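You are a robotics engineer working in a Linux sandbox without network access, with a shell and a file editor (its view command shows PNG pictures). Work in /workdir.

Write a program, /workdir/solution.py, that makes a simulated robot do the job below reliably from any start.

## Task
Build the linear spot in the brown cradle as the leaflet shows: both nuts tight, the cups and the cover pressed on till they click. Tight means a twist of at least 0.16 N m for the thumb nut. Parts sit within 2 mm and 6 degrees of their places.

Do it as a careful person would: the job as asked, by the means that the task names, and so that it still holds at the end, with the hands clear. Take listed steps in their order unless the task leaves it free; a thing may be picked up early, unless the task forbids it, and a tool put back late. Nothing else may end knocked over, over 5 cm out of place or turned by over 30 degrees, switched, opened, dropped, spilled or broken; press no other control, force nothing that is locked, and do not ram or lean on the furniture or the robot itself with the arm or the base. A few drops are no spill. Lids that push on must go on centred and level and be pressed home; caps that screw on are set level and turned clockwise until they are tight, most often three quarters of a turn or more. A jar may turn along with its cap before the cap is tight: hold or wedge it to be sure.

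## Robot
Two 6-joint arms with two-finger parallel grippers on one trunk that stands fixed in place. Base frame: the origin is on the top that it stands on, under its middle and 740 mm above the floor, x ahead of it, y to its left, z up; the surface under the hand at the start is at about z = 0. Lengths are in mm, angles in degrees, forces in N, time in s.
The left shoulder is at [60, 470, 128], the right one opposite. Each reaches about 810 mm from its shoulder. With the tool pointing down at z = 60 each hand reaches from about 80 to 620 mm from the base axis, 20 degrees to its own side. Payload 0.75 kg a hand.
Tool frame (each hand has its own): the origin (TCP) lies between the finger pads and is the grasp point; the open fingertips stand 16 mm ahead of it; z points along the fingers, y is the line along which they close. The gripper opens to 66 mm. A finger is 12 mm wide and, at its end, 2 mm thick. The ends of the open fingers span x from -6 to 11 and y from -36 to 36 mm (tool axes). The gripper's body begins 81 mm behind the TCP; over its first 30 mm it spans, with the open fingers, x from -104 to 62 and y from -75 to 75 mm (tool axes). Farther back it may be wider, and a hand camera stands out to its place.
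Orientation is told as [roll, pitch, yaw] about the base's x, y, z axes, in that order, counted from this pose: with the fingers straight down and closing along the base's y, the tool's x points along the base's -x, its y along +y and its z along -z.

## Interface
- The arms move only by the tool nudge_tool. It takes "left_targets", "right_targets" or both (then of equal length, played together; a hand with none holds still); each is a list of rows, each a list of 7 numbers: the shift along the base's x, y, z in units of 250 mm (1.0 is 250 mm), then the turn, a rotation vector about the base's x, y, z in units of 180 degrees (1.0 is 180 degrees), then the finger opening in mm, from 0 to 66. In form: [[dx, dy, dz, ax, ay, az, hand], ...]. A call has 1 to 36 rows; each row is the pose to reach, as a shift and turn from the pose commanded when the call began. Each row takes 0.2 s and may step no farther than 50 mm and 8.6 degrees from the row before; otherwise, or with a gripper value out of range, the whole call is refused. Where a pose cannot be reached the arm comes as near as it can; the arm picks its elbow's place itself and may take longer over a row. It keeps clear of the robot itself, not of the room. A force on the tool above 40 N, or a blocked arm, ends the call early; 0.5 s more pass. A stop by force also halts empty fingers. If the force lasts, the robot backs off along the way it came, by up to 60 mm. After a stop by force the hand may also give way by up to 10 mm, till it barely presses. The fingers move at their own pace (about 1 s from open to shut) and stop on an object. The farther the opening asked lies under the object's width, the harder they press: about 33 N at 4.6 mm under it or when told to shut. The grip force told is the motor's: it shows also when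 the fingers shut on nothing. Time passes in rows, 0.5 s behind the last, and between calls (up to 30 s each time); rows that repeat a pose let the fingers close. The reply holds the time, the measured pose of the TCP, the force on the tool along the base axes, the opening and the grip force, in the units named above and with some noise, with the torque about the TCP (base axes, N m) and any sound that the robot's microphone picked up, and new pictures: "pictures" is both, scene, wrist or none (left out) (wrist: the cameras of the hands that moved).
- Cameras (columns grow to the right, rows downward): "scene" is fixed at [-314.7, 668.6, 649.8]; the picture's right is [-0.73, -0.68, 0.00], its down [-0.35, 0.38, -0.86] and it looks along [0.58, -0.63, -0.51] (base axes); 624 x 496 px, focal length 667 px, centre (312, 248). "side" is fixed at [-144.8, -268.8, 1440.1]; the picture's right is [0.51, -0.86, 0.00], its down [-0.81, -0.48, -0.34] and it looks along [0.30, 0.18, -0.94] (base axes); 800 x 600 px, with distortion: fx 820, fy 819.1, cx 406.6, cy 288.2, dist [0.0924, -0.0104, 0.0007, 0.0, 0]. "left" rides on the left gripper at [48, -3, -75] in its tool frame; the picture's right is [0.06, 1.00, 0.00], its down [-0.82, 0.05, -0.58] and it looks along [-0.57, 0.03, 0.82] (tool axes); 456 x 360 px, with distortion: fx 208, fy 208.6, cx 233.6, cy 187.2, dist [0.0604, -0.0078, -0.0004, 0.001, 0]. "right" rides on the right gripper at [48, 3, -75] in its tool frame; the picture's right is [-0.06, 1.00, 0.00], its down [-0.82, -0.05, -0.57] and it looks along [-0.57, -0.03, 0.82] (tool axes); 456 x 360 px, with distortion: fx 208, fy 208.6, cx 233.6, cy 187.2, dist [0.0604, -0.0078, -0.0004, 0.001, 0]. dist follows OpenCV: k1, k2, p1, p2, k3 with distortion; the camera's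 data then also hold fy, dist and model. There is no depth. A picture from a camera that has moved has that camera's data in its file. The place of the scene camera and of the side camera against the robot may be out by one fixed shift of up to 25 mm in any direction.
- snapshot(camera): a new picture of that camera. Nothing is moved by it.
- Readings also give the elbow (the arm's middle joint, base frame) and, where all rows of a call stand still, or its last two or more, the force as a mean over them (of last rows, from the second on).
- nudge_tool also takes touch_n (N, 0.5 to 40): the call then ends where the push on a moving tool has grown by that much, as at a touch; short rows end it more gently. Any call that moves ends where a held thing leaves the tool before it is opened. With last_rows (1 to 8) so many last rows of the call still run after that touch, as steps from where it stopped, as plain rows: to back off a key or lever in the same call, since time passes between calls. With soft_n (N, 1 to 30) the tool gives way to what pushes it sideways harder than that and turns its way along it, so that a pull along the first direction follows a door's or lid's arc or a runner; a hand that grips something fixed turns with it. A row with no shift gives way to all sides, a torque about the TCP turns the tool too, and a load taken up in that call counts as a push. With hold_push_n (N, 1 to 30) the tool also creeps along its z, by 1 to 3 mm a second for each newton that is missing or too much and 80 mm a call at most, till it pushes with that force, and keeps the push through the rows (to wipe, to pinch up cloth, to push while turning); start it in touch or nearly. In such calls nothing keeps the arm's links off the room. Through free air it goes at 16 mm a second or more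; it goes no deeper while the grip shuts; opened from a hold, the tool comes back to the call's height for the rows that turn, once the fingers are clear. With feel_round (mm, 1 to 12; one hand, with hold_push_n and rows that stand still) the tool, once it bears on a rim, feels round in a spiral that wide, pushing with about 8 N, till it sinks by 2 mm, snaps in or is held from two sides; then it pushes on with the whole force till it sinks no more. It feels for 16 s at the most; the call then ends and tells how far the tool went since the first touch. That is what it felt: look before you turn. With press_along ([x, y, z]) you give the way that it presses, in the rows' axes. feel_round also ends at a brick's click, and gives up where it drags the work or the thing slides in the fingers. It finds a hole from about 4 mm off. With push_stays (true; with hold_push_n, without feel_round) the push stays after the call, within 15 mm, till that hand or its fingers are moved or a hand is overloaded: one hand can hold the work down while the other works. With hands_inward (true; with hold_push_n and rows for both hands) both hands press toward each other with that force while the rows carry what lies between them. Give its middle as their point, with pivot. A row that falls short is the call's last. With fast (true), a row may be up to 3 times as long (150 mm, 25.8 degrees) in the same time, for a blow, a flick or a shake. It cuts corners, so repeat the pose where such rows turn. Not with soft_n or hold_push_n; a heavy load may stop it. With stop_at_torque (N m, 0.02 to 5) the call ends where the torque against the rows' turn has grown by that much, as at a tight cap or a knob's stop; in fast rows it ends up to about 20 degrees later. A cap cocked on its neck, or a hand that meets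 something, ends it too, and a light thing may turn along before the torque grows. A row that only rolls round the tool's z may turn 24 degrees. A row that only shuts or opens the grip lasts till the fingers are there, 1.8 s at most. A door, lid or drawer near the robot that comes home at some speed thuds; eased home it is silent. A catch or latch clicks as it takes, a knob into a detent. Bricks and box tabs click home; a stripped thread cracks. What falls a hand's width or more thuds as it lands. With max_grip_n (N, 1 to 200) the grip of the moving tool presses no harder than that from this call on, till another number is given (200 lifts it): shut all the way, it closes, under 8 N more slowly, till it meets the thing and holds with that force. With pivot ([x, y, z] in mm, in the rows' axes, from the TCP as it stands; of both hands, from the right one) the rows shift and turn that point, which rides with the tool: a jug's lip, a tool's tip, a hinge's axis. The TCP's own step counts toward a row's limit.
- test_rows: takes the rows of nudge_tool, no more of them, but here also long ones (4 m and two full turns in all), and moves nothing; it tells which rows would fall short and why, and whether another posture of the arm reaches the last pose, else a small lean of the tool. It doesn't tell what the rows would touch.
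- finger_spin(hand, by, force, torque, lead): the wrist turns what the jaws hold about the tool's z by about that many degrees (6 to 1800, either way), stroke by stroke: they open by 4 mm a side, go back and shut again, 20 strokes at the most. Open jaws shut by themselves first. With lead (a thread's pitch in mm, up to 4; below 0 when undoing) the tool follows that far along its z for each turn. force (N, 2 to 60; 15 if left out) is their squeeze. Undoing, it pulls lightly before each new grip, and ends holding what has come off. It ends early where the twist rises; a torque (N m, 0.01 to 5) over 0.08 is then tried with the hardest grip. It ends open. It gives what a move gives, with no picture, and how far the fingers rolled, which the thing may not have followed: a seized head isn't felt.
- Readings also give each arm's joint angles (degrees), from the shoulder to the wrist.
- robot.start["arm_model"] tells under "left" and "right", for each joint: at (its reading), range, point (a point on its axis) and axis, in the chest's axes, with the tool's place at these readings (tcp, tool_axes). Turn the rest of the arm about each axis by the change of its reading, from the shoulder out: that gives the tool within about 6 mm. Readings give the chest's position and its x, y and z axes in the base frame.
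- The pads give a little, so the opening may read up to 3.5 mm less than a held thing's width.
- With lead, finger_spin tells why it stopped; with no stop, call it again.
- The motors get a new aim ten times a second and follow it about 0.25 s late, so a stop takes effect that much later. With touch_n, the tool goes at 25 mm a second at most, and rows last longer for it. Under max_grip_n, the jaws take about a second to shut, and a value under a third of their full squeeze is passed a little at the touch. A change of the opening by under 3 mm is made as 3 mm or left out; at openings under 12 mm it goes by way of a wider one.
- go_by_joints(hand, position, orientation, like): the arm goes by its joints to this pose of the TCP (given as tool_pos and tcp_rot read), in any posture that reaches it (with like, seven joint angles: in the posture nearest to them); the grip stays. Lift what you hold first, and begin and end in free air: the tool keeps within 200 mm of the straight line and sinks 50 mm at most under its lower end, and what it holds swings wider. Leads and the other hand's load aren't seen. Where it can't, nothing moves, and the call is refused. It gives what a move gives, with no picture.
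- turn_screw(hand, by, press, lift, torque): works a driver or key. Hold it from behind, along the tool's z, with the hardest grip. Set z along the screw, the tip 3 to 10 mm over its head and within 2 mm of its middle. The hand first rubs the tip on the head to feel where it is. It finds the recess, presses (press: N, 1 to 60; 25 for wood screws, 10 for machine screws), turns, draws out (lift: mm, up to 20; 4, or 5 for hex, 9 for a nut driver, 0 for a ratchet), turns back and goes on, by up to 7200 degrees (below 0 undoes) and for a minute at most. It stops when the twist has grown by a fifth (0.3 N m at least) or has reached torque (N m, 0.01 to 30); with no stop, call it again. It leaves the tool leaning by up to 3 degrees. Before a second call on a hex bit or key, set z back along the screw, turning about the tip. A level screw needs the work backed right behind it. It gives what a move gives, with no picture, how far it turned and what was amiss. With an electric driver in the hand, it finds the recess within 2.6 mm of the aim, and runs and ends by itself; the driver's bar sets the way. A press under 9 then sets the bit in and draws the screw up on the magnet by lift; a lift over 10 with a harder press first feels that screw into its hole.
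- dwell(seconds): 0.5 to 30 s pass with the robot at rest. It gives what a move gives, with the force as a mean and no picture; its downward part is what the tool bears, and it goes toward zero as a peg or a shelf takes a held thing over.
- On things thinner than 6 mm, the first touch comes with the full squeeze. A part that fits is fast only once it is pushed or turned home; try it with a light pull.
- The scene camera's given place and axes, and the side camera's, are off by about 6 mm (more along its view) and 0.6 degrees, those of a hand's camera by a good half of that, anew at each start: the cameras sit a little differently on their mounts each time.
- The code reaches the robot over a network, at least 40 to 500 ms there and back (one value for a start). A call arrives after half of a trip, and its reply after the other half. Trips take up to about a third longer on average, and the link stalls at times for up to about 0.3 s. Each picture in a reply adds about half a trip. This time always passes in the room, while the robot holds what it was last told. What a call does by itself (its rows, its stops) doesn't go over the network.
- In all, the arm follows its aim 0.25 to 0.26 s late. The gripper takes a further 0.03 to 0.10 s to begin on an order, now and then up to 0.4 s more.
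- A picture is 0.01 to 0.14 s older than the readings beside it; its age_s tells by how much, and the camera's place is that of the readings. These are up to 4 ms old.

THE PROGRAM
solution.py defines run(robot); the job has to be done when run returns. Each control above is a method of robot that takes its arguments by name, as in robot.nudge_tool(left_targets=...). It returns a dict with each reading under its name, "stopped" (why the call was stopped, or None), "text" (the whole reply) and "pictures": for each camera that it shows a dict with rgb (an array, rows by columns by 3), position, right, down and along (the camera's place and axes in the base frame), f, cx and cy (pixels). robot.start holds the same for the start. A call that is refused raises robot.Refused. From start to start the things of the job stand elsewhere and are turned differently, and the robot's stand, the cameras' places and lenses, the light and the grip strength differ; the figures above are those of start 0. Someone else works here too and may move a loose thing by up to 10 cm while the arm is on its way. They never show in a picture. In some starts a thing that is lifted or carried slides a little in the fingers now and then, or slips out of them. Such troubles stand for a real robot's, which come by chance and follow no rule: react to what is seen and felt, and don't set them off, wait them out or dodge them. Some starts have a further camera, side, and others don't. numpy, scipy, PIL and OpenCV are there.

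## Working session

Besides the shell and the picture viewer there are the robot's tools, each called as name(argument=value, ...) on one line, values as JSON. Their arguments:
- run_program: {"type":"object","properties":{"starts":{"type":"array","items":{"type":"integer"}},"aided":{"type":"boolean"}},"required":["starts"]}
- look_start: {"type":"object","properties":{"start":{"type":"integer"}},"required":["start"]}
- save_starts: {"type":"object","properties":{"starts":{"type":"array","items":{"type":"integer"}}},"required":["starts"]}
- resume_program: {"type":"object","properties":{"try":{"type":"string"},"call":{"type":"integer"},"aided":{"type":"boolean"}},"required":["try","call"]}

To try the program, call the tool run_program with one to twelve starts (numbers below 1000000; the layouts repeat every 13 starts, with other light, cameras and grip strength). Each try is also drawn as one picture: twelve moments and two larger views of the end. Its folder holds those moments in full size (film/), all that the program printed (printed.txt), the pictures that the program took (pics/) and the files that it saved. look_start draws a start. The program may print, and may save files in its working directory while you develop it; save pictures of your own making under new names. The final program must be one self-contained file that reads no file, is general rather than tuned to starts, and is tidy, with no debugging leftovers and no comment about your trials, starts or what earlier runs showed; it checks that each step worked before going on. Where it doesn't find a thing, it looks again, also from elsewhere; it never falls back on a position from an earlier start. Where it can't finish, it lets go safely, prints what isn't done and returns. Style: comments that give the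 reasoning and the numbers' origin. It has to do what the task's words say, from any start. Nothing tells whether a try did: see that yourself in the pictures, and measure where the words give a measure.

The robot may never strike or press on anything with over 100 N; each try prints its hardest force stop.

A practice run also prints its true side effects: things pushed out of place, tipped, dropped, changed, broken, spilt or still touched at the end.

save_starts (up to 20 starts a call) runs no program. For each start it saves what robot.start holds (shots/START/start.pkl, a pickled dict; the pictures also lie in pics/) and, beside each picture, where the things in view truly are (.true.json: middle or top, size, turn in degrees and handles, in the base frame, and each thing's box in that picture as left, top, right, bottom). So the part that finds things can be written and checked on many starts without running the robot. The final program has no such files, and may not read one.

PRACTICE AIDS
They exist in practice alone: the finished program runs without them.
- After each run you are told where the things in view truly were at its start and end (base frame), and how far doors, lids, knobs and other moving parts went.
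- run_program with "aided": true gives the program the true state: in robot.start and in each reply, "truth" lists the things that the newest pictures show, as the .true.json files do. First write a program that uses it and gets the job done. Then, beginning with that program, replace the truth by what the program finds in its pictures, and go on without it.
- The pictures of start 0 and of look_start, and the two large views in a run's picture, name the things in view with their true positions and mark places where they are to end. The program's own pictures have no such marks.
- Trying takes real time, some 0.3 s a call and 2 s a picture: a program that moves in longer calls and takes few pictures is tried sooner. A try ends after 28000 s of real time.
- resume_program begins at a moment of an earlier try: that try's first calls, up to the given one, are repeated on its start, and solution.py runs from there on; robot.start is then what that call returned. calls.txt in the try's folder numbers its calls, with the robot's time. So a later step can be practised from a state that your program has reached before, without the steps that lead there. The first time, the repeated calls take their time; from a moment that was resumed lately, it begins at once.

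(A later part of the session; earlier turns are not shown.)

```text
  # 35 {'left_mean force': [0.77, 0.21, 0.29], 'right_mean force': [-0.7, -0.89, -1.35]}
  # 37 {'left_mean force': [0.78, 0.05, 0.36], 'right_mean force': [5.8, 2.71, 1.57]}
  # 39 {'left_mean force': [0.77, 0.41, 0.3], 'right_mean force': [-0.95, -0.16, 0.35]}
  # 42 {'left_mean force': [-0.09, 0.39, -0.23], 'right_mean force': [0.89, -0.61, 0.15]}
  # 44 {'left_mean force': [-0.22, 0.87, -0.71], 'right_mean force': [0.8, -0.56, -0.23]}
  # 46 {'left_mean force': [-4.17, 5.85, -1.89], 'right_mean force': [0.57, -0.2, -0.03]}
  # 48 {'left_mean force': [0.38, -0.93, 0.23], 'right_mean force': [0.33, -0.14, 0.21]}
  # 50 {'left_mean force': [1.32, -1.86, 0.31], 'right_mean force': [0.52, 0.17, 0.0]}
  # 52 {'left_mean force': [-1.74, 1.4, -0.61], 'right_mean force': [0.49, -0.42, 0.15]}
  # 54 {'left_mean force': [-4.66, 5.09, -2.65], 'right_mean force': [0.14, -0.29, -0.12]}
  # 56 {'left_mean force': [3.71, -4.57, 1.43], 'right_mean force': [0.2, -0.21, 0.05]}
  # 58 {'left_mean force': [0.48, -0.16, -0.05], 'right_mean force': [0.14, -0.21, 0.23]}
  # 60 {'left_mean force': [0.79, -1.49, 0.16], 'right_mean force': [0.59, -0.1, -0.14]}
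  # 117 {'left_mean force': [0.93, 0.58, 0.76], 'right_mean force': [-2.97, -2.57, -1.1]}
  # 119 {'left_mean force': [0.96, 0.34, 0.8], 'right_mean force': [-1.61, -2.92, -0.87]}
  # 121 {'left_mean force': [0.52, 0.34, 0.63], 'right_mean force': [-0.38, -0.51, -0.4]}
  # 123 {'left_mean force': [0.45, 0.28, 0.27], 'right_mean force': [1.98, 2.88, 0.87]}
  # 125 {'left_mean force': [0.4, -0.17, 0.22], 'right_mean force': [0.34, 0.49, -0.08]}
  # 127 {'left_mean force': [0.66, -0.09, 0.23], 'right_mean force': [0.24, 0.62, -0.47]}
  # 129 {'left_mean force': [0.42, 0.01, 0.09], 'right_mean force': [0.07, 0.63, -0.03]}
  # 131 {'left_mean force': [0.55, 0.11, 0.2], 'right_mean force': [0.03, -0.92, -0.64]}
  # 133 {'left_mean force': [0.16, 0.14, 0.16], 'right_mean force': [-1.91, -3.28, -1.27]}
  # 135 {'left_mean force': [0.5, 0.22, -0.05], 'right_mean force': [-0.06, -0.92, -0.75]}
0.9051363253068487 [377.69 -60.98] 89.67673538990967
CHECKPOINT cal 196

start 3: the program ran to its end; ended at 434 s after 202 calls; force stops 0; side effects: none; picture: runs/010_start3/film.png
truly, at the start (base frame, mm): heat sink middle [218.0, 367.0, 27.0], turned -95.0 degrees; copper bar middle [357.0, 332.0, 16.0], turned -86.0 degrees; led strip middle [412.0, 345.0, 15.0], turned -90.0 degrees; lens carrier middle [462.0, 312.0, 4.0], turned 90.0 degrees; spring clip middle [429.0, -149.0, 8.0], turned 57.0 degrees; spring clip middle [189.0, -88.0, 8.0], turned -75.0 degrees; cell lens middle [344.0, -167.0, 8.0], turned 20.0 degrees; cell lens middle [287.0, 178.0, 8.0], turned -98.0 degrees; cell lens middle [364.0, -313.0, 8.0], turned 115.0 degrees; cell lens middle [383.0, -507.0, 8.0], turned 85.0 degrees; thumb nut middle [250.0, -2.0, 7.0], turned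 -138.0 degrees; thumb nut middle [135.0, 50.0, 7.0], turned -103.0 degrees; glare cup middle [209.0, -345.0, 10.0], turned 40.0 degrees; glare cup middle [288.0, -431.0, 10.0], turned 121.0 degrees; glare cup middle [443.0, -427.0, 10.0], turned 26.0 degrees; glare cup middle [476.0, -255.0, 10.0], turned 168.0 degrees
truly, at the end (base frame, mm): heat sink middle [218.0, 367.0, 27.0], turned -95.0 degrees; copper bar middle [357.0, 332.0, 16.0], turned -86.0 degrees; led strip middle [412.0, 345.0, 15.0], turned -90.0 degrees; lens carrier middle [462.0, 312.0, 4.0], turned 90.0 degrees; spring clip middle [429.0, -149.0, 8.0], turned 57.0 degrees; spring clip middle [189.0, -88.0, 8.0], turned -75.0 degrees; cell lens middle [364.0, -313.0, 8.0], turned 115.0 degrees; cell lens middle [440.0, -15.0, 8.0], turned 75.0 degrees; cell lens middle [383.0, -507.0, 8.0], turned 85.0 degrees; thumb nut middle [250.0, -2.0, 7.0], turned -138.0 degrees; thumb nut middle [135.0, 50.0, 7.0], turned -103.0 degrees; glare cup middle [209.0, -345.0, 10.0], turned 40.0 degrees; glare cup middle [288.0, -431.0, 10.0], turned 121.0 degrees; glare cup middle [443.0, -427.0, 10.0], turned 26.0 degrees; glare cup middle [476.0, -255.0, 10.0], turned 168.0 degrees; glare cup middle [83.0, -143.0, 10.0], turned -32.0 degrees

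  # 27 {'left_mean force': [0.17, -0.43, 0.04], 'right_mean force': [-1.95, -1.65, -1.46]}
  # 29 {'left_mean force': [0.13, -0.52, 0.1], 'right_mean force': [0.11, -0.12, -0.71]}
  # 31 {'left_mean force': [-0.09, -0.37, -0.02], 'right_mean force': [0.29, -3.21, -2.1]}
  # 33 {'left_mean force': [-1.43, -0.08, -0.94], 'right_mean force': [-1.18, -4.41, -2.03]}
  # 35 {'left_mean force': [-1.25, 0.14, -0.64], 'right_mean force': [1.23, 0.96, -0.61]}
  # 37 {'left_mean force': [-0.57, -0.03, -0.32], 'right_mean force': [-3.71, -2.23, -2.32]}
  # 39 {'left_mean force': [-0.21, -0.28, -0.19], 'right_mean force': [4.47, 0.28, 0.63]}
  # 42 {'left_mean force': [-0.45, 0.42, -0.82], 'right_mean force': [0.83, -0.51, 0.28]}
  # 44 {'left_mean force': [1.45, -2.7, 0.82], 'right_mean force': [0.18, -0.38, 0.08]}
  # 46 {'left_mean force': [-1.92, 2.69, -0.59], 'right_mean force': [0.69, -0.34, 0.02]}
  # 48 {'left_mean force': [0.34, -0.74, -0.31], 'right_mean force': [0.27, -0.46, -0.14]}
  # 50 {'left_mean force': [0.72, -0.4, -0.01], 'right_mean force': [0.32, -0.17, -0.18]}
  # 52 {'left_mean force': [1.37, -1.14, 0.23], 'right_mean force': [0.28, -0.35, 0.07]}
  # 54 {'left_mean force': [2.23, -2.16, 0.97], 'right_mean force': [0.32, -0.21, 0.73]}
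  # 56 {'left_mean force': [-1.68, 1.85, -1.46], 'right_mean force': [0.22, -0.07, 0.6]}
  # 58 {'left_mean force': [-1.22, 1.12, -0.09], 'right_mean force': [0.55, -0.14, 0.3]}
  # 60 {'left_mean force': [-0.2, 0.21, -0.34], 'right_mean force': [0.32, 0.05, 0.29]}
  # 123 {'left_mean force': [0.25, -0.02, 0.2], 'right_mean force': [0.7, 1.5, -0.06]}
  # 125 {'left_mean force': [0.49, -0.02, 0.28], 'right_mean force': [-1.81, -3.39, -1.56]}
  # 127 {'left_mean force': [0.21, 0.32, 0.31], 'right_mean force': [0.44, 0.44, -0.55]}
  # 129 {'left_mean force': [0.11, -0.06, 0.06], 'right_mean force': [1.15, 0.47, -0.27]}
  # 131 {'left_mean force': [0.05, -0.02, 0.19], 'right_mean force': [1.79, 3.46, 0.28]}
  # 133 {'left_mean force': [-0.08, 0.14, 0.27], 'right_mean force': [0.55, 0.18, -0.46]}
  # 135 {'left_mean force': [0.1, 0.19, -0.4], 'right_mean force': [-4.04, -4.32, -1.76]}
  # 137 {'left_mean force': [0.21, 0.14, 0.11], 'right_mean force': [-0.32, -0.1, -0.53]}
  # 139 {'left_mean force': [-0.13, -0.05, 0.07], 'right_mean force': [0.72, 1.15, -0.31]}
  # 141 {'left_mean force': [0.19, -0.4, 0.12], 'right_mean force': [0.72, 1.44, -0.11]}
0.9882128505594776 [386.06  40.84] 89.95237689426916
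CHECKPOINT cal 202

start 4: the program ran to its end; ended at 359 s after 183 calls; force stops 0; side effects: none; picture: runs/010_start4/film.png
truly, at the start (base frame, mm): heat sink middle [226.0, 335.0, 27.0], turned -105.0 degrees; copper bar middle [321.0, 235.0, 16.0], turned -90.0 degrees; led strip middle [401.0, 264.0, 15.0], turned -91.0 degrees; lens carrier middle [500.0, 313.0, 4.0], turned -102.0 degrees; spring clip middle [253.0, -377.0, 8.0], turned -1.0 degrees; spring clip middle [464.0, -104.0, 8.0], turned 70.0 degrees; cell lens middle [302.0, -10.0, 8.0], turned 168.0 degrees; cell lens middle [437.0, -248.0, 8.0], turned 100.0 degrees; thumb nut middle [421.0, 97.0, 7.0], turned -96.0 degrees; thumb nut middle [173.0, 66.0, 7.0], turned 63.0 degrees; glare cup middle [248.0, -15.0, 10.0], turned 3.0 degrees; glare cup middle [308.0, -152.0, 10.0], turned 172.0 degrees; glare cup middle [324.0, -280.0, 10.0], turned -151.0 degrees; glare cup middle [462.0, -448.0, 10.0], turned -99.0 degrees; glare cup middle [452.0, -517.0, 10.0], turned -70.0 degrees; spot cover middle [596.0, -340.0, 19.0], turned 20.0 degrees
truly, at the end (base frame, mm): heat sink middle [226.0, 335.0, 27.0], turned -105.0 degrees; copper bar middle [321.0, 235.0, 16.0], turned -90.0 degrees; led strip middle [401.0, 264.0, 15.0], turned -91.0 degrees; lens carrier middle [500.0, 313.0, 4.0], turned -102.0 degrees; spring clip middle [253.0, -377.0, 8.0], turned -1.0 degrees; spring clip middle [464.0, -104.0, 8.0], turned 70.0 degrees; cell lens middle [302.0, -10.0, 8.0], turned 168.0 degrees; cell lens middle [198.0, -172.0, 8.0], turned 90.0 degrees; cell lens middle [63.0, -138.0, 8.0], turned 113.0 degrees; cell lens middle [232.0, -558.0, 8.0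], turned -134.0 degrees; thumb nut middle [421.0, 97.0, 7.0], turned -96.0 degrees; thumb nut middle [173.0, 66.0, 7.0], turned 63.0 degrees; glare cup middle [248.0, -15.0, 10.0], turned 3.0 degrees; glare cup middle [308.0, -152.0, 10.0], turned 172.0 degrees; glare cup middle [324.0, -280.0, 10.0], turned -151.0 degrees; glare cup middle [462.0, -448.0, 10.0], turned -99.0 degrees
26]}
  # 27 {'left_mean force': [0.78, 0.04, 0.3], 'right_mean force': [-0.52, -0.16, -1.43]}
  # 29 {'left_mean force': [0.45, 0.17, 0.16], 'right_mean force': [-0.08, -0.56, -0.11]}
  # 31 {'left_mean force': [1.02, 0.04, -0.15], 'right_mean force': [0.05, -0.76, -0.45]}
  # 33 {'left_mean force': [0.48, -0.16, -0.2], 'right_mean force': [-1.38, -3.96, -1.85]}
  # 35 {'left_mean force': [0.34, 0.35, -0.08], 'right_mean force': [-4.07, -5.31, -1.95]}
  # 37 {'left_mean force': [0.34, -0.31, 0.12], 'right_mean force': [1.19, 0.76, -0.34]}
  # 39 {'left_mean force': [0.26, 0.04, -0.05], 'right_mean force': [-6.55, -0.65, -2.73]}
  # 42 {'left_mean force': [-0.78, 0.55, -0.32], 'right_mean force': [0.91, 0.06, 0.49]}
  # 44 {'left_mean force': [-0.9, 1.58, -0.82], 'right_mean force': [0.48, 0.3, 0.26]}
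  # 46 {'left_mean force': [-0.08, 0.31, -0.39], 'right_mean force': [0.39, 0.1, 0.4]}
  # 48 {'left_mean force': [-1.13, 0.57, -0.54], 'right_mean force': [0.62, 0.49, 0.16]}
  # 50 {'left_mean force': [-0.42, 0.49, -0.68], 'right_mean force': [0.78, 0.05, -0.11]}
  # 52 {'left_mean force': [-2.46, 1.75, -0.57], 'right_mean force': [0.19, 0.04, 0.26]}
  # 54 {'left_mean force': [0.36, -0.62, 0.37], 'right_mean force': [0.39, 0.12, -0.2]}
  # 56 {'left_mean force': [2.26, -2.85, 0.12], 'right_mean force': [0.03, 0.18, 0.21]}
  # 58 {'left_mean force': [0.64, -0.97, -0.05], 'right_mean force': [0.04, -0.03, 0.08]}
  # 60 {'left_mean force': [-1.92, 2.86, -1.04], 'right_mean force': [0.25, 0.28, 0.23]}
  # 114 {'left_mean force': [0.6, -0.22, -0.12], 'right_mean force': [-3.43, -3.09, -1.76]}
  # 116 {'left_mean force': [0.69, 0.15, 0.1], 'right_mean force': [-1.65, -2.56, -1.05]}
  # 118 {'left_mean force': [0.11, -0.21, -0.35], 'right_mean force': [1.02, 0.63, -0.76]}
  # 120 {'left_mean force': [0.3, 0.12, -0.04], 'right_mean force': [-3.57, -4.31, -1.85]}
  # 122 {'left_mean force': [0.17, 0.04, 0.38], 'right_mean force': [0.06, 0.59, -0.43]}
  # 124 {'left_mean force': [0.48, 0.07, -0.1], 'right_mean force': [-0.5, -0.61, -0.81]}
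  # 126 {'left_mean force': [0.32, 0.23, -0.08], 'right_mean force': [-2.82, -3.62, -1.57]}
  # 128 {'left_mean force': [-0.11, -0.25, -0.13], 'right_mean force': [1.1, 2.14, 0.23]}
  # 130 {'left_mean force': [0.34, -0.08, 0.18], 'right_mean force': [-1.15, -1.29, -1.17]}
  # 132 {'left_mean force': [0.14, -0.16, 0.16], 'right_mean force': [0.59, 2.39, 0.18]}
0.5966043038474492 [387.3  -46.41] 91.12357835759133
CHECKPOINT cal 183

start 5: the program ran to its end; ended at 362 s after 202 calls; force stops 0; side effects: none; picture: runs/010_start5/film.png
truly, at the start (base frame, mm): heat sink middle [162.0, 276.0, 27.0], turned 46.0 degrees; copper bar middle [326.0, 271.0, 16.0], turned -100.0 degrees; led strip middle [412.0, 245.0, 15.0], turned -90.0 degrees; lens carrier middle [517.0, 329.0, 4.0], turned 54.0 degrees; spring clip middle [308.0, -382.0, 8.0], turned 87.0 degrees; spring clip middle [455.0, -307.0, 8.0], turned 124.0 degrees; cell lens middle [434.0, -202.0, 8.0], turned 164.0 degrees; cell lens middle [435.0, 85.0, 8.0], turned 49.0 degrees; cell lens middle [507.0, -40.0, 8.0], turned -160.0 degrees; cell lens middle [324.0, -452.0, 8.0], turned 79.0 degrees; cell lens middle [392.0, -304.0, 8.0], turned -52.0 degrees; thumb nut middle [314.0, -196.0, 7.0], turned -1.0 degrees; thumb nut middle [449.0, -79.0, 7.0], turned -86.0 degrees; glare cup middle [280.0, -145.0, 10.0], turned -150.0 degrees; glare cup middle [516.0, -110.0, 10.0], turned 127.0 degrees; glare cup middle [197.0, -412.0, 10.0], turned -90.0 degrees
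truly, at the end (base frame, mm): heat sink middle [162.0, 276.0, 27.0], turned 46.0 degrees; copper bar middle [326.0, 271.0, 16.0], turned -100.0 degrees; led strip middle [412.0, 245.0, 15.0], turned -90.0 degrees; lens carrier middle [517.0, 329.0, 4.0], turned 54.0 degrees; spring clip middle [308.0, -382.0, 8.0], turned 87.0 degrees; spring clip middle [455.0, -307.0, 8.0], turned 124.0 degrees; cell lens middle [434.0, -202.0, 8.0], turned 164.0 degrees; cell lens middle [435.0, 85.0, 8.0], turned 49.0 degrees; cell lens middle [507.0, -40.0, 8.0], turned -160.0 degrees; cell lens middle [324.0, -452.0, 8.0], turned 79.0 degrees; cell lens middle [392.0, -304.0, 8.0], turned -52.0 degrees; thumb nut middle [314.0, -196.0, 7.0], turned -1.0 degrees; thumb nut middle [449.0, -79.0, 7.0], turned -86.0 degrees; glare cup middle [280.0, -145.0, 10.0], turned -150.0 degrees; glare cup middle [516.0, -110.0, 10.0], turned 127.0 degrees; glare cup middle [197.0, -412.0, 10.0], turned -90.0 degrees
0.07, 0.12]}
  # 27 {'left_mean force': [-0.16, -0.41, -0.06], 'right_mean force': [0.16, 0.24, -0.2]}
  # 29 {'left_mean force': [0.32, -0.15, 0.04], 'right_mean force': [0.02, 2.29, 0.74]}
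  # 31 {'left_mean force': [0.08, -0.08, 0.02], 'right_mean force': [-0.18, -0.58, -0.16]}
  # 33 {'left_mean force': [0.19, 0.07, -0.38], 'right_mean force': [-0.63, -2.33, -0.7]}
  # 35 {'left_mean force': [0.11, -0.22, -0.05], 'right_mean force': [1.1, 1.06, -0.32]}
  # 37 {'left_mean force': [-0.2, -0.38, -0.25], 'right_mean force': [8.06, 3.67, 1.71]}
  # 39 {'left_mean force': [-0.12, -0.05, -0.05], 'right_mean force': [-2.51, -0.26, 0.01]}
  # 42 {'left_mean force': [-1.42, 2.54, -0.67], 'right_mean force': [1.78, -0.01, 0.95]}
  # 44 {'left_mean force': [0.1, -0.22, 0.08], 'right_mean force': [1.57, -0.55, 0.22]}
  # 46 {'left_mean force': [-2.83, 5.12, -1.72], 'right_mean force': [1.4, -0.46, 0.48]}
  # 48 {'left_mean force': [2.73, -2.03, 0.02], 'right_mean force': [1.2, -0.39, 0.41]}
  # 50 {'left_mean force': [-1.59, 1.73, -1.15], 'right_mean force': [1.03, -0.32, -0.05]}
  # 52 {'left_mean force': [0.94, -0.74, 0.02], 'right_mean force': [0.86, -0.46, 0.41]}
  # 54 {'left_mean force': [3.29, -3.5, 0.51], 'right_mean force': [0.82, -0.18, 0.3]}
  # 56 {'left_mean force': [3.26, -4.43, 0.65], 'right_mean force': [0.81, -0.12, -0.04]}
  # 58 {'left_mean force': [-1.14, 1.44, -0.95], 'right_mean force': [0.87, 0.03, -0.08]}
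  # 60 {'left_mean force': [-0.63, 0.83, -0.51], 'right_mean force': [0.48, -0.31, 0.14]}
  # 123 {'left_mean force': [0.33, -0.45, 0.24], 'right_mean force': [-4.0, -3.38, -1.42]}
  # 125 {'left_mean force': [0.24, -0.89, -0.15], 'right_mean force': [-2.03, -3.29, -0.95]}
  # 127 {'left_mean force': [0.06, -0.83, 0.01], 'right_mean force': [2.45, 2.16, 0.32]}
  # 129 {'left_mean force': [0.2, -0.83, 0.31], 'right_mean force': [1.88, 2.39, 0.59]}
  # 131 {'left_mean force': [0.47, -0.33, 0.1], 'right_mean force': [-0.19, -0.54, -0.9]}
  # 133 {'left_mean force': [0.05, -0.37, -0.25], 'right_mean force': [1.53, 2.4, 0.58]}
  # 135 {'left_mean force': [0.14, -0.56, 0.19], 'right_mean force': [-2.88, -3.07, -1.63]}
  # 137 {'left_mean force': [0.23, -0.1, 0.12], 'right_mean force': [0.0, 0.61, -0.5]}
  # 139 {'left_mean force': [0.12, 0.24, 0.13], 'right_mean force': [0.33, 0.77, 0.1]}
  # 141 {'left_mean force': [0.0, -0.36, 0.0], 'right_mean force': [0.63, 2.33, -0.02]}
0.9892325271376881 [377.27 -59.63] 90.06455267412531
CHECKPOINT cal 202

start 6: the program ran to its end; ended at 432 s after 196 calls; force stops 0; side effects: none; picture: runs/010_start6/film.png
truly, at the start (base frame, mm): heat sink middle [185.0, 286.0, 27.0], turned 28.0 degrees; copper bar middle [362.0, 266.0, 16.0], turned -90.0 degrees; led strip middle [412.0, 245.0, 15.0], turned -90.0 degrees; lens carrier middle [563.0, 217.0, 4.0], turned 175.0 degrees; spring clip middle [335.0, -291.0, 8.0], turned -10.0 degrees; spring clip middle [458.0, 30.0, 8.0], turned -165.0 degrees; cell lens middle [303.0, -48.0, 8.0], turned -82.0 degrees; cell lens middle [420.0, -508.0, 8.0], turned 16.0 degrees; cell lens middle [155.0, -266.0, 8.0], turned 22.0 degrees; thumb nut middle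 [234.0, -28.0, 7.0], turned -129.0 degrees; thumb nut middle [121.0, 60.0, 7.0], turned -126.0 degrees; glare cup middle [500.0, -91.0, 10.0], turned 76.0 degrees; glare cup middle [444.0, -192.0, 10.0], turned -118.0 degrees; glare cup middle [496.0, -262.0, 10.0], turned 5.0 degrees; glare cup middle [255.0, -177.0, 10.0], turned -66.0 degrees; glare cup middle [108.0, -140.0, 10.0], turned -11.0 degrees
truly, at the end (base frame, mm): heat sink middle [185.0, 286.0, 27.0], turned 28.0 degrees; copper bar middle [362.0, 266.0, 16.0], turned -90.0 degrees; led strip middle [412.0, 245.0, 15.0], turned -90.0 degrees; lens carrier middle [563.0, 217.0, 4.0], turned 175.0 degrees; spring clip middle [335.0, -291.0, 8.0], turned -10.0 degrees; spring clip middle [458.0, 30.0, 8.0], turned -165.0 degrees; cell lens middle [303.0, -48.0, 8.0], turned -82.0 degrees; cell lens middle [420.0, -508.0, 8.0], turned 16.0 degrees; cell lens middle [155.0, -266.0, 8.0], turned 22.0 degrees; thumb nut middle [234.0, -28.0, 7.0], turned -129.0 degrees; thumb nut middle [121.0, 60.0, 7.0], turned -126.0 degrees; glare cup middle [500.0, -91.0, 10.0], turned 76.0 degrees; glare cup middle [444.0, -192.0, 10.0], turned -118.0 degrees; glare cup middle [496.0, -262.0, 10.0], turned 5.0 degrees; glare cup middle [255.0, -177.0, 10.0], turned -66.0 degrees; glare cup middle [108.0, -140.0, 10.0], turned -11.0 degrees
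27 {'left_mean force': [0.17, 0.14, -0.12], 'right_mean force': [0.21, 0.01, -0.64]}
  # 29 {'left_mean force': [0.13, 0.34, 0.09], 'right_mean force': [0.34, 0.39, -0.16]}
  # 31 {'left_mean force': [0.47, 0.18, 0.02], 'right_mean force': [-0.16, 0.33, -0.27]}
  # 33 {'left_mean force': [0.31, 0.02, -0.17], 'right_mean force': [1.21, 3.32, 1.71]}
  # 35 {'left_mean force': [0.37, 0.31, -0.07], 'right_mean force': [1.83, 1.77, 1.3]}
  # 37 {'left_mean force': [0.16, 0.4, 0.28], 'right_mean force': [-5.02, -2.86, -2.41]}
  # 39 {'left_mean force': [-0.05, 0.23, 0.11], 'right_mean force': [7.12, 0.88, 1.69]}
  # 42 {'left_mean force': [-1.47, 2.91, -0.74], 'right_mean force': [1.1, -0.42, 0.12]}
  # 44 {'left_mean force': [-1.54, 3.1, -1.04], 'right_mean force': [0.83, -0.45, 0.73]}
  # 46 {'left_mean force': [2.84, -4.56, 1.66], 'right_mean force': [0.84, -0.16, 0.14]}
  # 48 {'left_mean force': [0.85, -0.78, -0.1], 'right_mean force': [0.87, 0.19, 0.28]}
  # 50 {'left_mean force': [-1.06, 1.26, -1.13], 'right_mean force': [0.34, -0.05, 0.02]}
  # 52 {'left_mean force': [-1.18, 1.05, -0.51], 'right_mean force': [0.45, -0.22, 0.22]}
  # 54 {'left_mean force': [3.11, -3.07, 1.24], 'right_mean force': [0.34, -0.42, 0.16]}
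  # 56 {'left_mean force': [-0.99, 1.31, -0.98], 'right_mean force': [0.77, -0.12, -0.03]}
  # 58 {'left_mean force': [-1.78, 2.0, -1.1], 'right_mean force': [0.62, -0.06, 0.03]}
  # 60 {'left_mean force': [1.21, -2.5, 0.61], 'right_mean force': [0.43, -0.39, 0.17]}
  # 117 {'left_mean force': [-0.76, -0.12, -0.55], 'right_mean force': [1.67, 1.84, -0.11]}
  # 119 {'left_mean force': [-0.75, -0.22, -0.47], 'right_mean force': [-2.06, -3.51, -1.62]}
  # 121 {'left_mean force': [-0.46, -0.38, -0.23], 'right_mean force': [0.29, 0.47, -0.11]}
  # 123 {'left_mean force': [-0.66, 0.08, -0.33], 'right_mean force': [-2.98, -4.16, -2.03]}
  # 125 {'left_mean force': [-0.31, 0.06, -0.43], 'right_mean force': [-0.11, -0.31, -0.54]}
  # 127 {'left_mean force': [-0.71, -0.04, -0.07], 'right_mean force': [-1.67, -2.04, -1.45]}
  # 129 {'left_mean force': [0.13, -0.08, -0.18], 'right_mean force': [-3.01, -3.81, -1.79]}
  # 131 {'left_mean force': [-0.27, -0.12, 0.08], 'right_mean force': [0.52, -0.2, -0.63]}
  # 133 {'left_mean force': [-0.07, 0.27, -0.2], 'right_mean force': [-2.26, -3.98, -1.34]}
  # 135 {'left_mean force': [-0.03, 0.11, -0.42], 'right_mean force': [0.46, 1.3, 0.32]}
0.5387700327950002 [407.9  -24.74] 93.28144915954627
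CHECKPOINT cal 196

start 7: the program ran to its end; ended at 344 s after 192 calls; force stops 0; side effects: none; picture: runs/010_start7/film.png
truly, at the start (base frame, mm): heat sink middle [243.0, 317.0, 27.0], turned 79.0 degrees; copper bar middle [335.0, 349.0, 16.0], turned -90.0 degrees; led strip middle [450.0, 363.0, 11.0], turned -76.0 degrees; lens carrier middle [544.0, 417.0, 4.0], turned 92.0 degrees; spring clip middle [211.0, -202.0, 8.0], turned 43.0 degrees; spring clip middle [286.0, -214.0, 8.0], turned -64.0 degrees; cell lens middle [456.0, 213.0, 8.0], turned 145.0 degrees; cell lens middle [279.0, 101.0, 8.0], turned 160.0 degrees; cell lens middle [214.0, -19.0, 8.0], turned 175.0 degrees; cell lens middle [303.0, -377.0, 8.0], turned 169.0 degrees; cell lens middle [141.0, -334.0, 8.0], turned -73.0 degrees; thumb nut middle [293.0, -74.0, 7.0], turned 117.0 degrees; thumb nut middle [225.0, -64.0, 7.0], turned -23.0 degrees; glare cup middle [141.0, 25.0, 10.0], turned 139.0 degrees; glare cup middle [500.0, -96.0, 10.0], turned 17.0 degrees; glare cup middle [512.0, 48.0, 10.0], turned -90.0 degrees
truly, at the end (base frame, mm): heat sink middle [243.0, 317.0, 27.0], turned 79.0 degrees; copper bar middle [335.0, 349.0, 16.0], turned -90.0 degrees; led strip middle [450.0, 363.0, 11.0], turned -76.0 degrees; lens carrier middle [544.0, 417.0, 4.0], turned 92.0 degrees; spring clip middle [211.0, -202.0, 8.0], turned 43.0 degrees; spring clip middle [286.0, -214.0, 8.0], turned -64.0 degrees; cell lens middle [279.0, 101.0, 8.0], turned 160.0 degrees; cell lens middle [214.0, -19.0, 8.0], turned 175.0 degrees; cell lens middle [303.0, -377.0, 8.0], turned 169.0 degrees; cell lens middle [141.0, -334.0, 8.0], turned -73.0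 degrees; thumb nut middle [293.0, -74.0, 7.0], turned 117.0 degrees; thumb nut middle [225.0, -64.0, 7.0], turned -23.0 degrees; glare cup middle [141.0, 25.0, 10.0], turned 139.0 degrees; glare cup middle [500.0, -96.0, 10.0], turned 17.0 degrees; glare cup middle [512.0, 48.0, 10.0], turned -90.0 degrees; glare cup middle [285.0, -130.0, 10.0], turned -41.0 degrees
, -0.28], 'right_mean force': [0.49, 0.7, 0.17]}
  # 29 {'left_mean force': [-0.08, -0.15, -0.11], 'right_mean force': [-0.59, -1.8, -0.9]}
  # 31 {'left_mean force': [-0.13, 0.21, 0.02], 'right_mean force': [-0.37, 0.42, 0.32]}
  # 33 {'left_mean force': [-0.26, -0.12, -0.15], 'right_mean force': [-0.85, -3.56, -1.67]}
  # 35 {'left_mean force': [-0.14, -0.05, 0.15], 'right_mean force': [3.01, 3.53, 0.75]}
  # 37 {'left_mean force': [-0.15, -0.22, 0.16], 'right_mean force': [-5.76, -3.38, -1.78]}
  # 39 {'left_mean force': [-0.04, 0.22, 0.11], 'right_mean force': [4.86, 0.36, 0.19]}
  # 42 {'left_mean force': [0.13, -0.69, -0.45], 'right_mean force': [0.5, -0.25, 0.02]}
  # 44 {'left_mean force': [0.5, -1.1, -0.13], 'right_mean force': [-0.69, -0.04, -0.43]}
  # 46 {'left_mean force': [-0.88, 0.92, -0.65], 'right_mean force': [-0.93, 0.04, -0.66]}
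  # 48 {'left_mean force': [1.98, -1.27, -0.01], 'right_mean force': [-0.56, 0.12, -0.44]}
  # 50 {'left_mean force': [-2.28, 2.08, -0.81], 'right_mean force': [-0.43, -0.16, -0.64]}
  # 52 {'left_mean force': [0.8, -0.66, -0.13], 'right_mean force': [-0.16, 0.08, -0.09]}
  # 54 {'left_mean force': [2.92, -3.44, 1.02], 'right_mean force': [-0.1, -0.25, -0.29]}
  # 56 {'left_mean force': [-1.2, 1.37, -1.42], 'right_mean force': [-0.2, -0.15, -0.44]}
  # 58 {'left_mean force': [-3.35, 3.11, -0.84], 'right_mean force': [-0.56, -0.08, -0.06]}
  # 60 {'left_mean force': [-2.31, 4.53, -1.25], 'right_mean force': [-0.44, 0.19, -0.05]}
  # 113 {'left_mean force': [-0.72, -0.15, -0.5], 'right_mean force': [-1.82, -1.69, -0.43]}
  # 115 {'left_mean force': [-0.62, -0.02, -0.06], 'right_mean force': [-1.59, -3.03, -0.65]}
  # 117 {'left_mean force': [-0.94, -0.36, -0.16], 'right_mean force': [-0.93, -0.45, -0.47]}
  # 119 {'left_mean force': [-0.46, 0.14, -0.45], 'right_mean force': [-3.12, -4.47, -2.16]}
  # 121 {'left_mean force': [-0.39, -0.04, -0.33], 'right_mean force': [-0.41, -0.22, -0.36]}
  # 123 {'left_mean force': [-0.51, -0.13, -0.14], 'right_mean force': [-1.24, -1.84, -1.48]}
  # 125 {'left_mean force': [-0.18, -0.28, 0.05], 'right_mean force': [-1.92, -1.73, -0.84]}
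  # 127 {'left_mean force': [-0.03, 0.1, -0.25], 'right_mean force': [0.94, 0.96, -0.25]}
  # 129 {'left_mean force': [-0.27, -0.18, -0.17], 'right_mean force': [-1.63, -3.21, -1.41]}
  # 131 {'left_mean force': [-0.19, -0.2, -0.01], 'right_mean force': [0.25, -0.18, -0.47]}
0.9069425052975172 [378.17  38.35] 90.16871328886826
CHECKPOINT cal 192

start 8: the program ran to its end; ended at 388 s after 193 calls; force stops 0; side effects: none; picture: runs/010_start8/film.png
truly, at the start (base frame, mm): heat sink middle [38.0, 233.0, 27.0], turned -46.0 degrees; copper bar middle [251.0, 312.0, 2.0], turned -82.0 degrees; led strip middle [360.0, 333.0, 15.0], turned -108.0 degrees; lens carrier middle [493.0, 248.0, 4.0], turned -105.0 degrees; spring clip middle [491.0, -274.0, 8.0], turned 6.0 degrees; spring clip middle [283.0, -412.0, 8.0], turned -142.0 degrees; cell lens middle [462.0, 98.0, 8.0], turned -86.0 degrees; cell lens middle [449.0, -5.0, 8.0], turned -54.0 degrees; cell lens middle [160.0, -43.0, 8.0], turned -147.0 degrees; cell lens middle [388.0, -147.0, 8.0], turned -165.0 degrees; thumb nut middle [223.0, 38.0, 7.0], turned 66.0 degrees; thumb nut middle [297.0, -3.0, 7.0], turned -151.0 degrees; glare cup middle [308.0, 147.0, 10.0], turned 158.0 degrees; glare cup middle [466.0, -117.0, 10.0], turned 166.0 degrees; glare cup middle [117.0, -293.0, 10.0], turned -164.0 degrees; glare cup middle [348.0, -375.0, 10.0], turned -158.0 degrees
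truly, at the end (base frame, mm): heat sink middle [38.0, 233.0, 27.0], turned -46.0 degrees; copper bar middle [251.0, 312.0, 2.0], turned -82.0 degrees; led strip middle [360.0, 333.0, 15.0], turned -108.0 degrees; lens carrier middle [493.0, 248.0, 4.0], turned -105.0 degrees; spring clip middle [491.0, -274.0, 8.0], turned 6.0 degrees; spring clip middle [283.0, -412.0, 8.0], turned -142.0 degrees; cell lens middle [273.0, -118.0, 8.0], turned -15.0 degrees; cell lens middle [449.0, -5.0, 8.0], turned -54.0 degrees; cell lens middle [160.0, -43.0, 8.0], turned -147.0 degrees; cell lens middle [388.0, -147.0, 8.0], turned -165.0 degrees; thumb nut middle [223.0, 38.0, 7.0], turned 66.0 degrees; thumb nut middle [297.0, -3.0, 7.0], turned -151.0 degrees; glare cup middle [308.0, 147.0, 10.0], turned 158.0 degrees; glare cup middle [466.0, -117.0, 10.0], turned 166.0 degrees; glare cup middle [117.0, -293.0, 10.0], turned -164.0 degrees; glare cup middle [348.0, -375.0, 10.0], turned -158.0 degrees
-0.25]}
  # 27 {'left_mean force': [0.7, -0.2, 0.05], 'right_mean force': [0.44, -0.2, -0.88]}
  # 29 {'left_mean force': [0.57, 0.09, -0.07], 'right_mean force': [-0.99, -2.87, -1.52]}
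  # 31 {'left_mean force': [0.44, 0.01, 0.06], 'right_mean force': [0.01, 1.46, -0.16]}
  # 33 {'left_mean force': [0.86, -0.01, 0.11], 'right_mean force': [1.18, 3.12, 1.3]}
  # 35 {'left_mean force': [0.61, 0.17, 0.63], 'right_mean force': [4.99, 5.19, 1.17]}
  # 37 {'left_mean force': [0.76, 0.02, 0.21], 'right_mean force': [0.45, -0.09, -0.31]}
  # 39 {'left_mean force': [0.32, -0.05, -0.25], 'right_mean force': [2.73, 0.38, -0.11]}
  # 42 {'left_mean force': [-0.74, 0.47, -0.72], 'right_mean force': [1.19, -0.18, 0.24]}
  # 44 {'left_mean force': [0.37, -0.65, 0.42], 'right_mean force': [0.99, 0.14, 0.37]}
  # 46 {'left_mean force': [-1.78, 2.7, -1.11], 'right_mean force': [0.75, 0.03, 0.17]}
  # 48 {'left_mean force': [0.67, -0.33, -0.16], 'right_mean force': [0.95, 0.21, 0.23]}
  # 50 {'left_mean force': [-0.72, 0.79, -0.63], 'right_mean force': [0.5, 0.04, 0.13]}
  # 52 {'left_mean force': [-0.43, 0.34, 0.05], 'right_mean force': [0.51, 0.07, -0.04]}
  # 54 {'left_mean force': [0.93, -0.64, 0.46], 'right_mean force': [0.65, -0.18, -0.04]}
  # 56 {'left_mean force': [-0.81, 0.78, -0.98], 'right_mean force': [0.09, -0.1, 0.22]}
  # 58 {'left_mean force': [0.08, -0.46, 0.08], 'right_mean force': [0.48, -0.07, 0.09]}
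  # 60 {'left_mean force': [1.24, -2.18, 0.52], 'right_mean force': [0.36, -0.13, 0.26]}
  # 114 {'left_mean force': [0.74, -0.71, 0.07], 'right_mean force': [1.18, 0.82, 0.17]}
  # 116 {'left_mean force': [0.78, -0.32, 0.33], 'right_mean force': [-0.43, -0.87, -0.46]}
  # 118 {'left_mean force': [-1.36, 0.03, -0.29], 'right_mean force': [0.59, 0.17, -0.68]}
  # 120 {'left_mean force': [-0.93, -0.02, -0.48], 'right_mean force': [2.3, 3.09, 1.02]}
  # 122 {'left_mean force': [-0.84, -0.42, -0.52], 'right_mean force': [0.04, -0.13, -0.44]}
  # 124 {'left_mean force': [-0.78, -0.08, -0.44], 'right_mean force': [1.24, 1.9, 0.13]}
  # 126 {'left_mean force': [-0.83, -0.13, -0.46], 'right_mean force': [-3.95, -4.33, -1.36]}
  # 128 {'left_mean force': [-0.65, 0.16, -0.35], 'right_mean force': [0.54, 0.33, -0.35]}
  # 130 {'left_mean force': [-0.47, -0.12, 0.16], 'right_mean force': [-1.59, -3.37, -1.39]}
  # 132 {'left_mean force': [-0.33, 0.17, 0.03], 'right_mean force': [0.75, 3.52, 0.16]}
0.9128932953707849 [381.36  44.95] 90.68503412051146
CHECKPOINT cal 193

start 9: the program ran to its end; ended at 385 s after 191 calls; force stops 0; side effects: none; picture: runs/010_start9/film.png
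truly, at the start (base frame, mm): heat sink middle [224.0, 439.0, 27.0], turned -93.0 degrees; copper bar middle [318.0, 269.0, 16.0], turned -109.0 degrees; led strip middle [412.0, 345.0, 15.0], turned -90.0 degrees; lens carrier middle [505.0, 355.0, 4.0], turned 18.0 degrees; spring clip middle [258.0, -184.0, 8.0], turned -64.0 degrees; spring clip middle [86.0, -21.0, 8.0], turned 75.0 degrees; cell lens middle [434.0, 29.0, 8.0], turned 46.0 degrees; cell lens middle [338.0, -412.0, 8.0], turned -126.0 degrees; cell lens middle [238.0, -352.0, 8.0], turned -138.0 degrees; cell lens middle [336.0, -146.0, 8.0], turned -38.0 degrees; thumb nut middle [135.0, 130.0, 7.0], turned 124.0 degrees; thumb nut middle [182.0, 4.0, 7.0], turned 32.0 degrees; glare cup middle [165.0, -233.0, 10.0], turned 37.0 degrees; glare cup middle [212.0, 92.0, 10.0], turned -17.0 degrees; glare cup middle [524.0, -33.0, 10.0], turned -62.0 degrees; glare cup middle [466.0, -488.0, 10.0], turned -109.0 degrees
truly, at the end (base frame, mm): heat sink middle [224.0, 439.0, 27.0], turned -93.0 degrees; copper bar middle [318.0, 269.0, 16.0], turned -109.0 degrees; led strip middle [412.0, 345.0, 15.0], turned -90.0 degrees; lens carrier middle [505.0, 355.0, 4.0], turned 18.0 degrees; spring clip middle [258.0, -184.0, 8.0], turned -64.0 degrees; spring clip middle [86.0, -21.0, 8.0], turned 75.0 degrees; cell lens middle [338.0, -412.0, 8.0], turned -126.0 degrees; cell lens middle [238.0, -352.0, 8.0], turned -138.0 degrees; cell lens middle [336.0, -146.0, 8.0], turned -38.0 degrees; cell lens middle [424.0, -373.0, 8.0], turned -145.0 degrees; thumb nut middle [135.0, 130.0, 7.0], turned 124.0 degrees; thumb nut middle [182.0, 4.0, 7.0], turned 32.0 degrees; glare cup middle [165.0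, -233.0, 10.0], turned 37.0 degrees; glare cup middle [212.0, 92.0, 10.0], turned -17.0 degrees; glare cup middle [524.0, -33.0, 10.0], turned -62.0 degrees; glare cup middle [466.0, -488.0, 10.0], turned -109.0 degrees
03]}
  # 27 {'left_mean force': [0.9, -0.04, 0.28], 'right_mean force': [0.69, -0.13, 0.51]}
  # 29 {'left_mean force': [0.73, -0.26, -0.1], 'right_mean force': [-0.88, -1.55, -0.98]}
  # 31 {'left_mean force': [0.52, -0.27, 0.51], 'right_mean force': [0.91, -2.7, -1.5]}
  # 33 {'left_mean force': [0.22, 0.11, 0.26], 'right_mean force': [0.74, 2.54, 0.12]}
  # 35 {'left_mean force': [0.21, -0.09, 0.08], 'right_mean force': [-2.71, -3.31, -2.16]}
  # 37 {'left_mean force': [0.07, -0.26, 0.31], 'right_mean force': [-0.98, -0.77, -0.45]}
  # 39 {'left_mean force': [0.53, -0.07, 0.07], 'right_mean force': [0.49, -0.07, -0.73]}
  # 42 {'left_mean force': [-0.63, 0.63, -0.52], 'right_mean force': [1.8, -0.12, 0.51]}
  # 44 {'left_mean force': [-0.33, 0.56, 0.13], 'right_mean force': [1.63, -0.33, 0.75]}
  # 46 {'left_mean force': [-3.05, 4.79, -1.6], 'right_mean force': [1.43, -0.23, 0.72]}
  # 48 {'left_mean force': [2.47, -1.99, 0.31], 'right_mean force': [1.04, -0.48, 0.66]}
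  # 50 {'left_mean force': [1.15, -1.3, 0.11], 'right_mean force': [0.72, -0.13, 0.45]}
  # 52 {'left_mean force': [-3.1, 2.62, -0.67], 'right_mean force': [0.77, -0.14, 0.12]}
  # 54 {'left_mean force': [2.22, -2.33, 0.69], 'right_mean force': [0.62, -0.28, 0.1]}
  # 56 {'left_mean force': [2.23, -2.88, 0.83], 'right_mean force': [0.72, 0.02, -0.06]}
  # 58 {'left_mean force': [1.02, -0.92, 0.13], 'right_mean force': [0.25, -0.24, 0.22]}
  # 60 {'left_mean force': [0.42, -1.8, 0.16], 'right_mean force': [0.46, -0.1, 0.06]}
  # 123 {'left_mean force': [-0.06, -0.41, 0.16], 'right_mean force': [0.84, 1.13, -0.15]}
  # 125 {'left_mean force': [-0.24, -0.34, -0.01], 'right_mean force': [-1.54, -2.4, -0.67]}
  # 127 {'left_mean force': [-0.11, -0.28, -0.05], 'right_mean force': [0.0, 0.28, -0.59]}
  # 129 {'left_mean force': [1.46, -0.35, 0.54], 'right_mean force': [-1.83, -2.31, -0.99]}
  # 131 {'left_mean force': [1.11, -0.17, 0.63], 'right_mean force': [0.24, -0.13, -0.21]}
  # 133 {'left_mean force': [0.99, -0.36, 0.45], 'right_mean force': [-0.82, -1.39, -0.85]}
  # 135 {'left_mean force': [0.82, -0.22, 0.21], 'right_mean force': [-1.87, -1.85, -1.35]}
  # 137 {'left_mean force': [0.97, -0.29, 0.11], 'right_mean force': [1.31, 2.01, 0.51]}
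  # 139 {'left_mean force': [0.65, -0.21, 0.22], 'right_mean force': [-1.84, -3.14, -1.4]}
  # 141 {'left_mean force': [0.56, 0.06, 0.01], 'right_mean force': [0.57, 1.02, -0.27]}
0.9859393627714538 [380.32  42.87] 90.18982517260964
CHECKPOINT cal 191

start 10: the program ran to its end; ended at 364 s after 191 calls; force stops 0; side effects: none; picture: runs/010_start10/film.png
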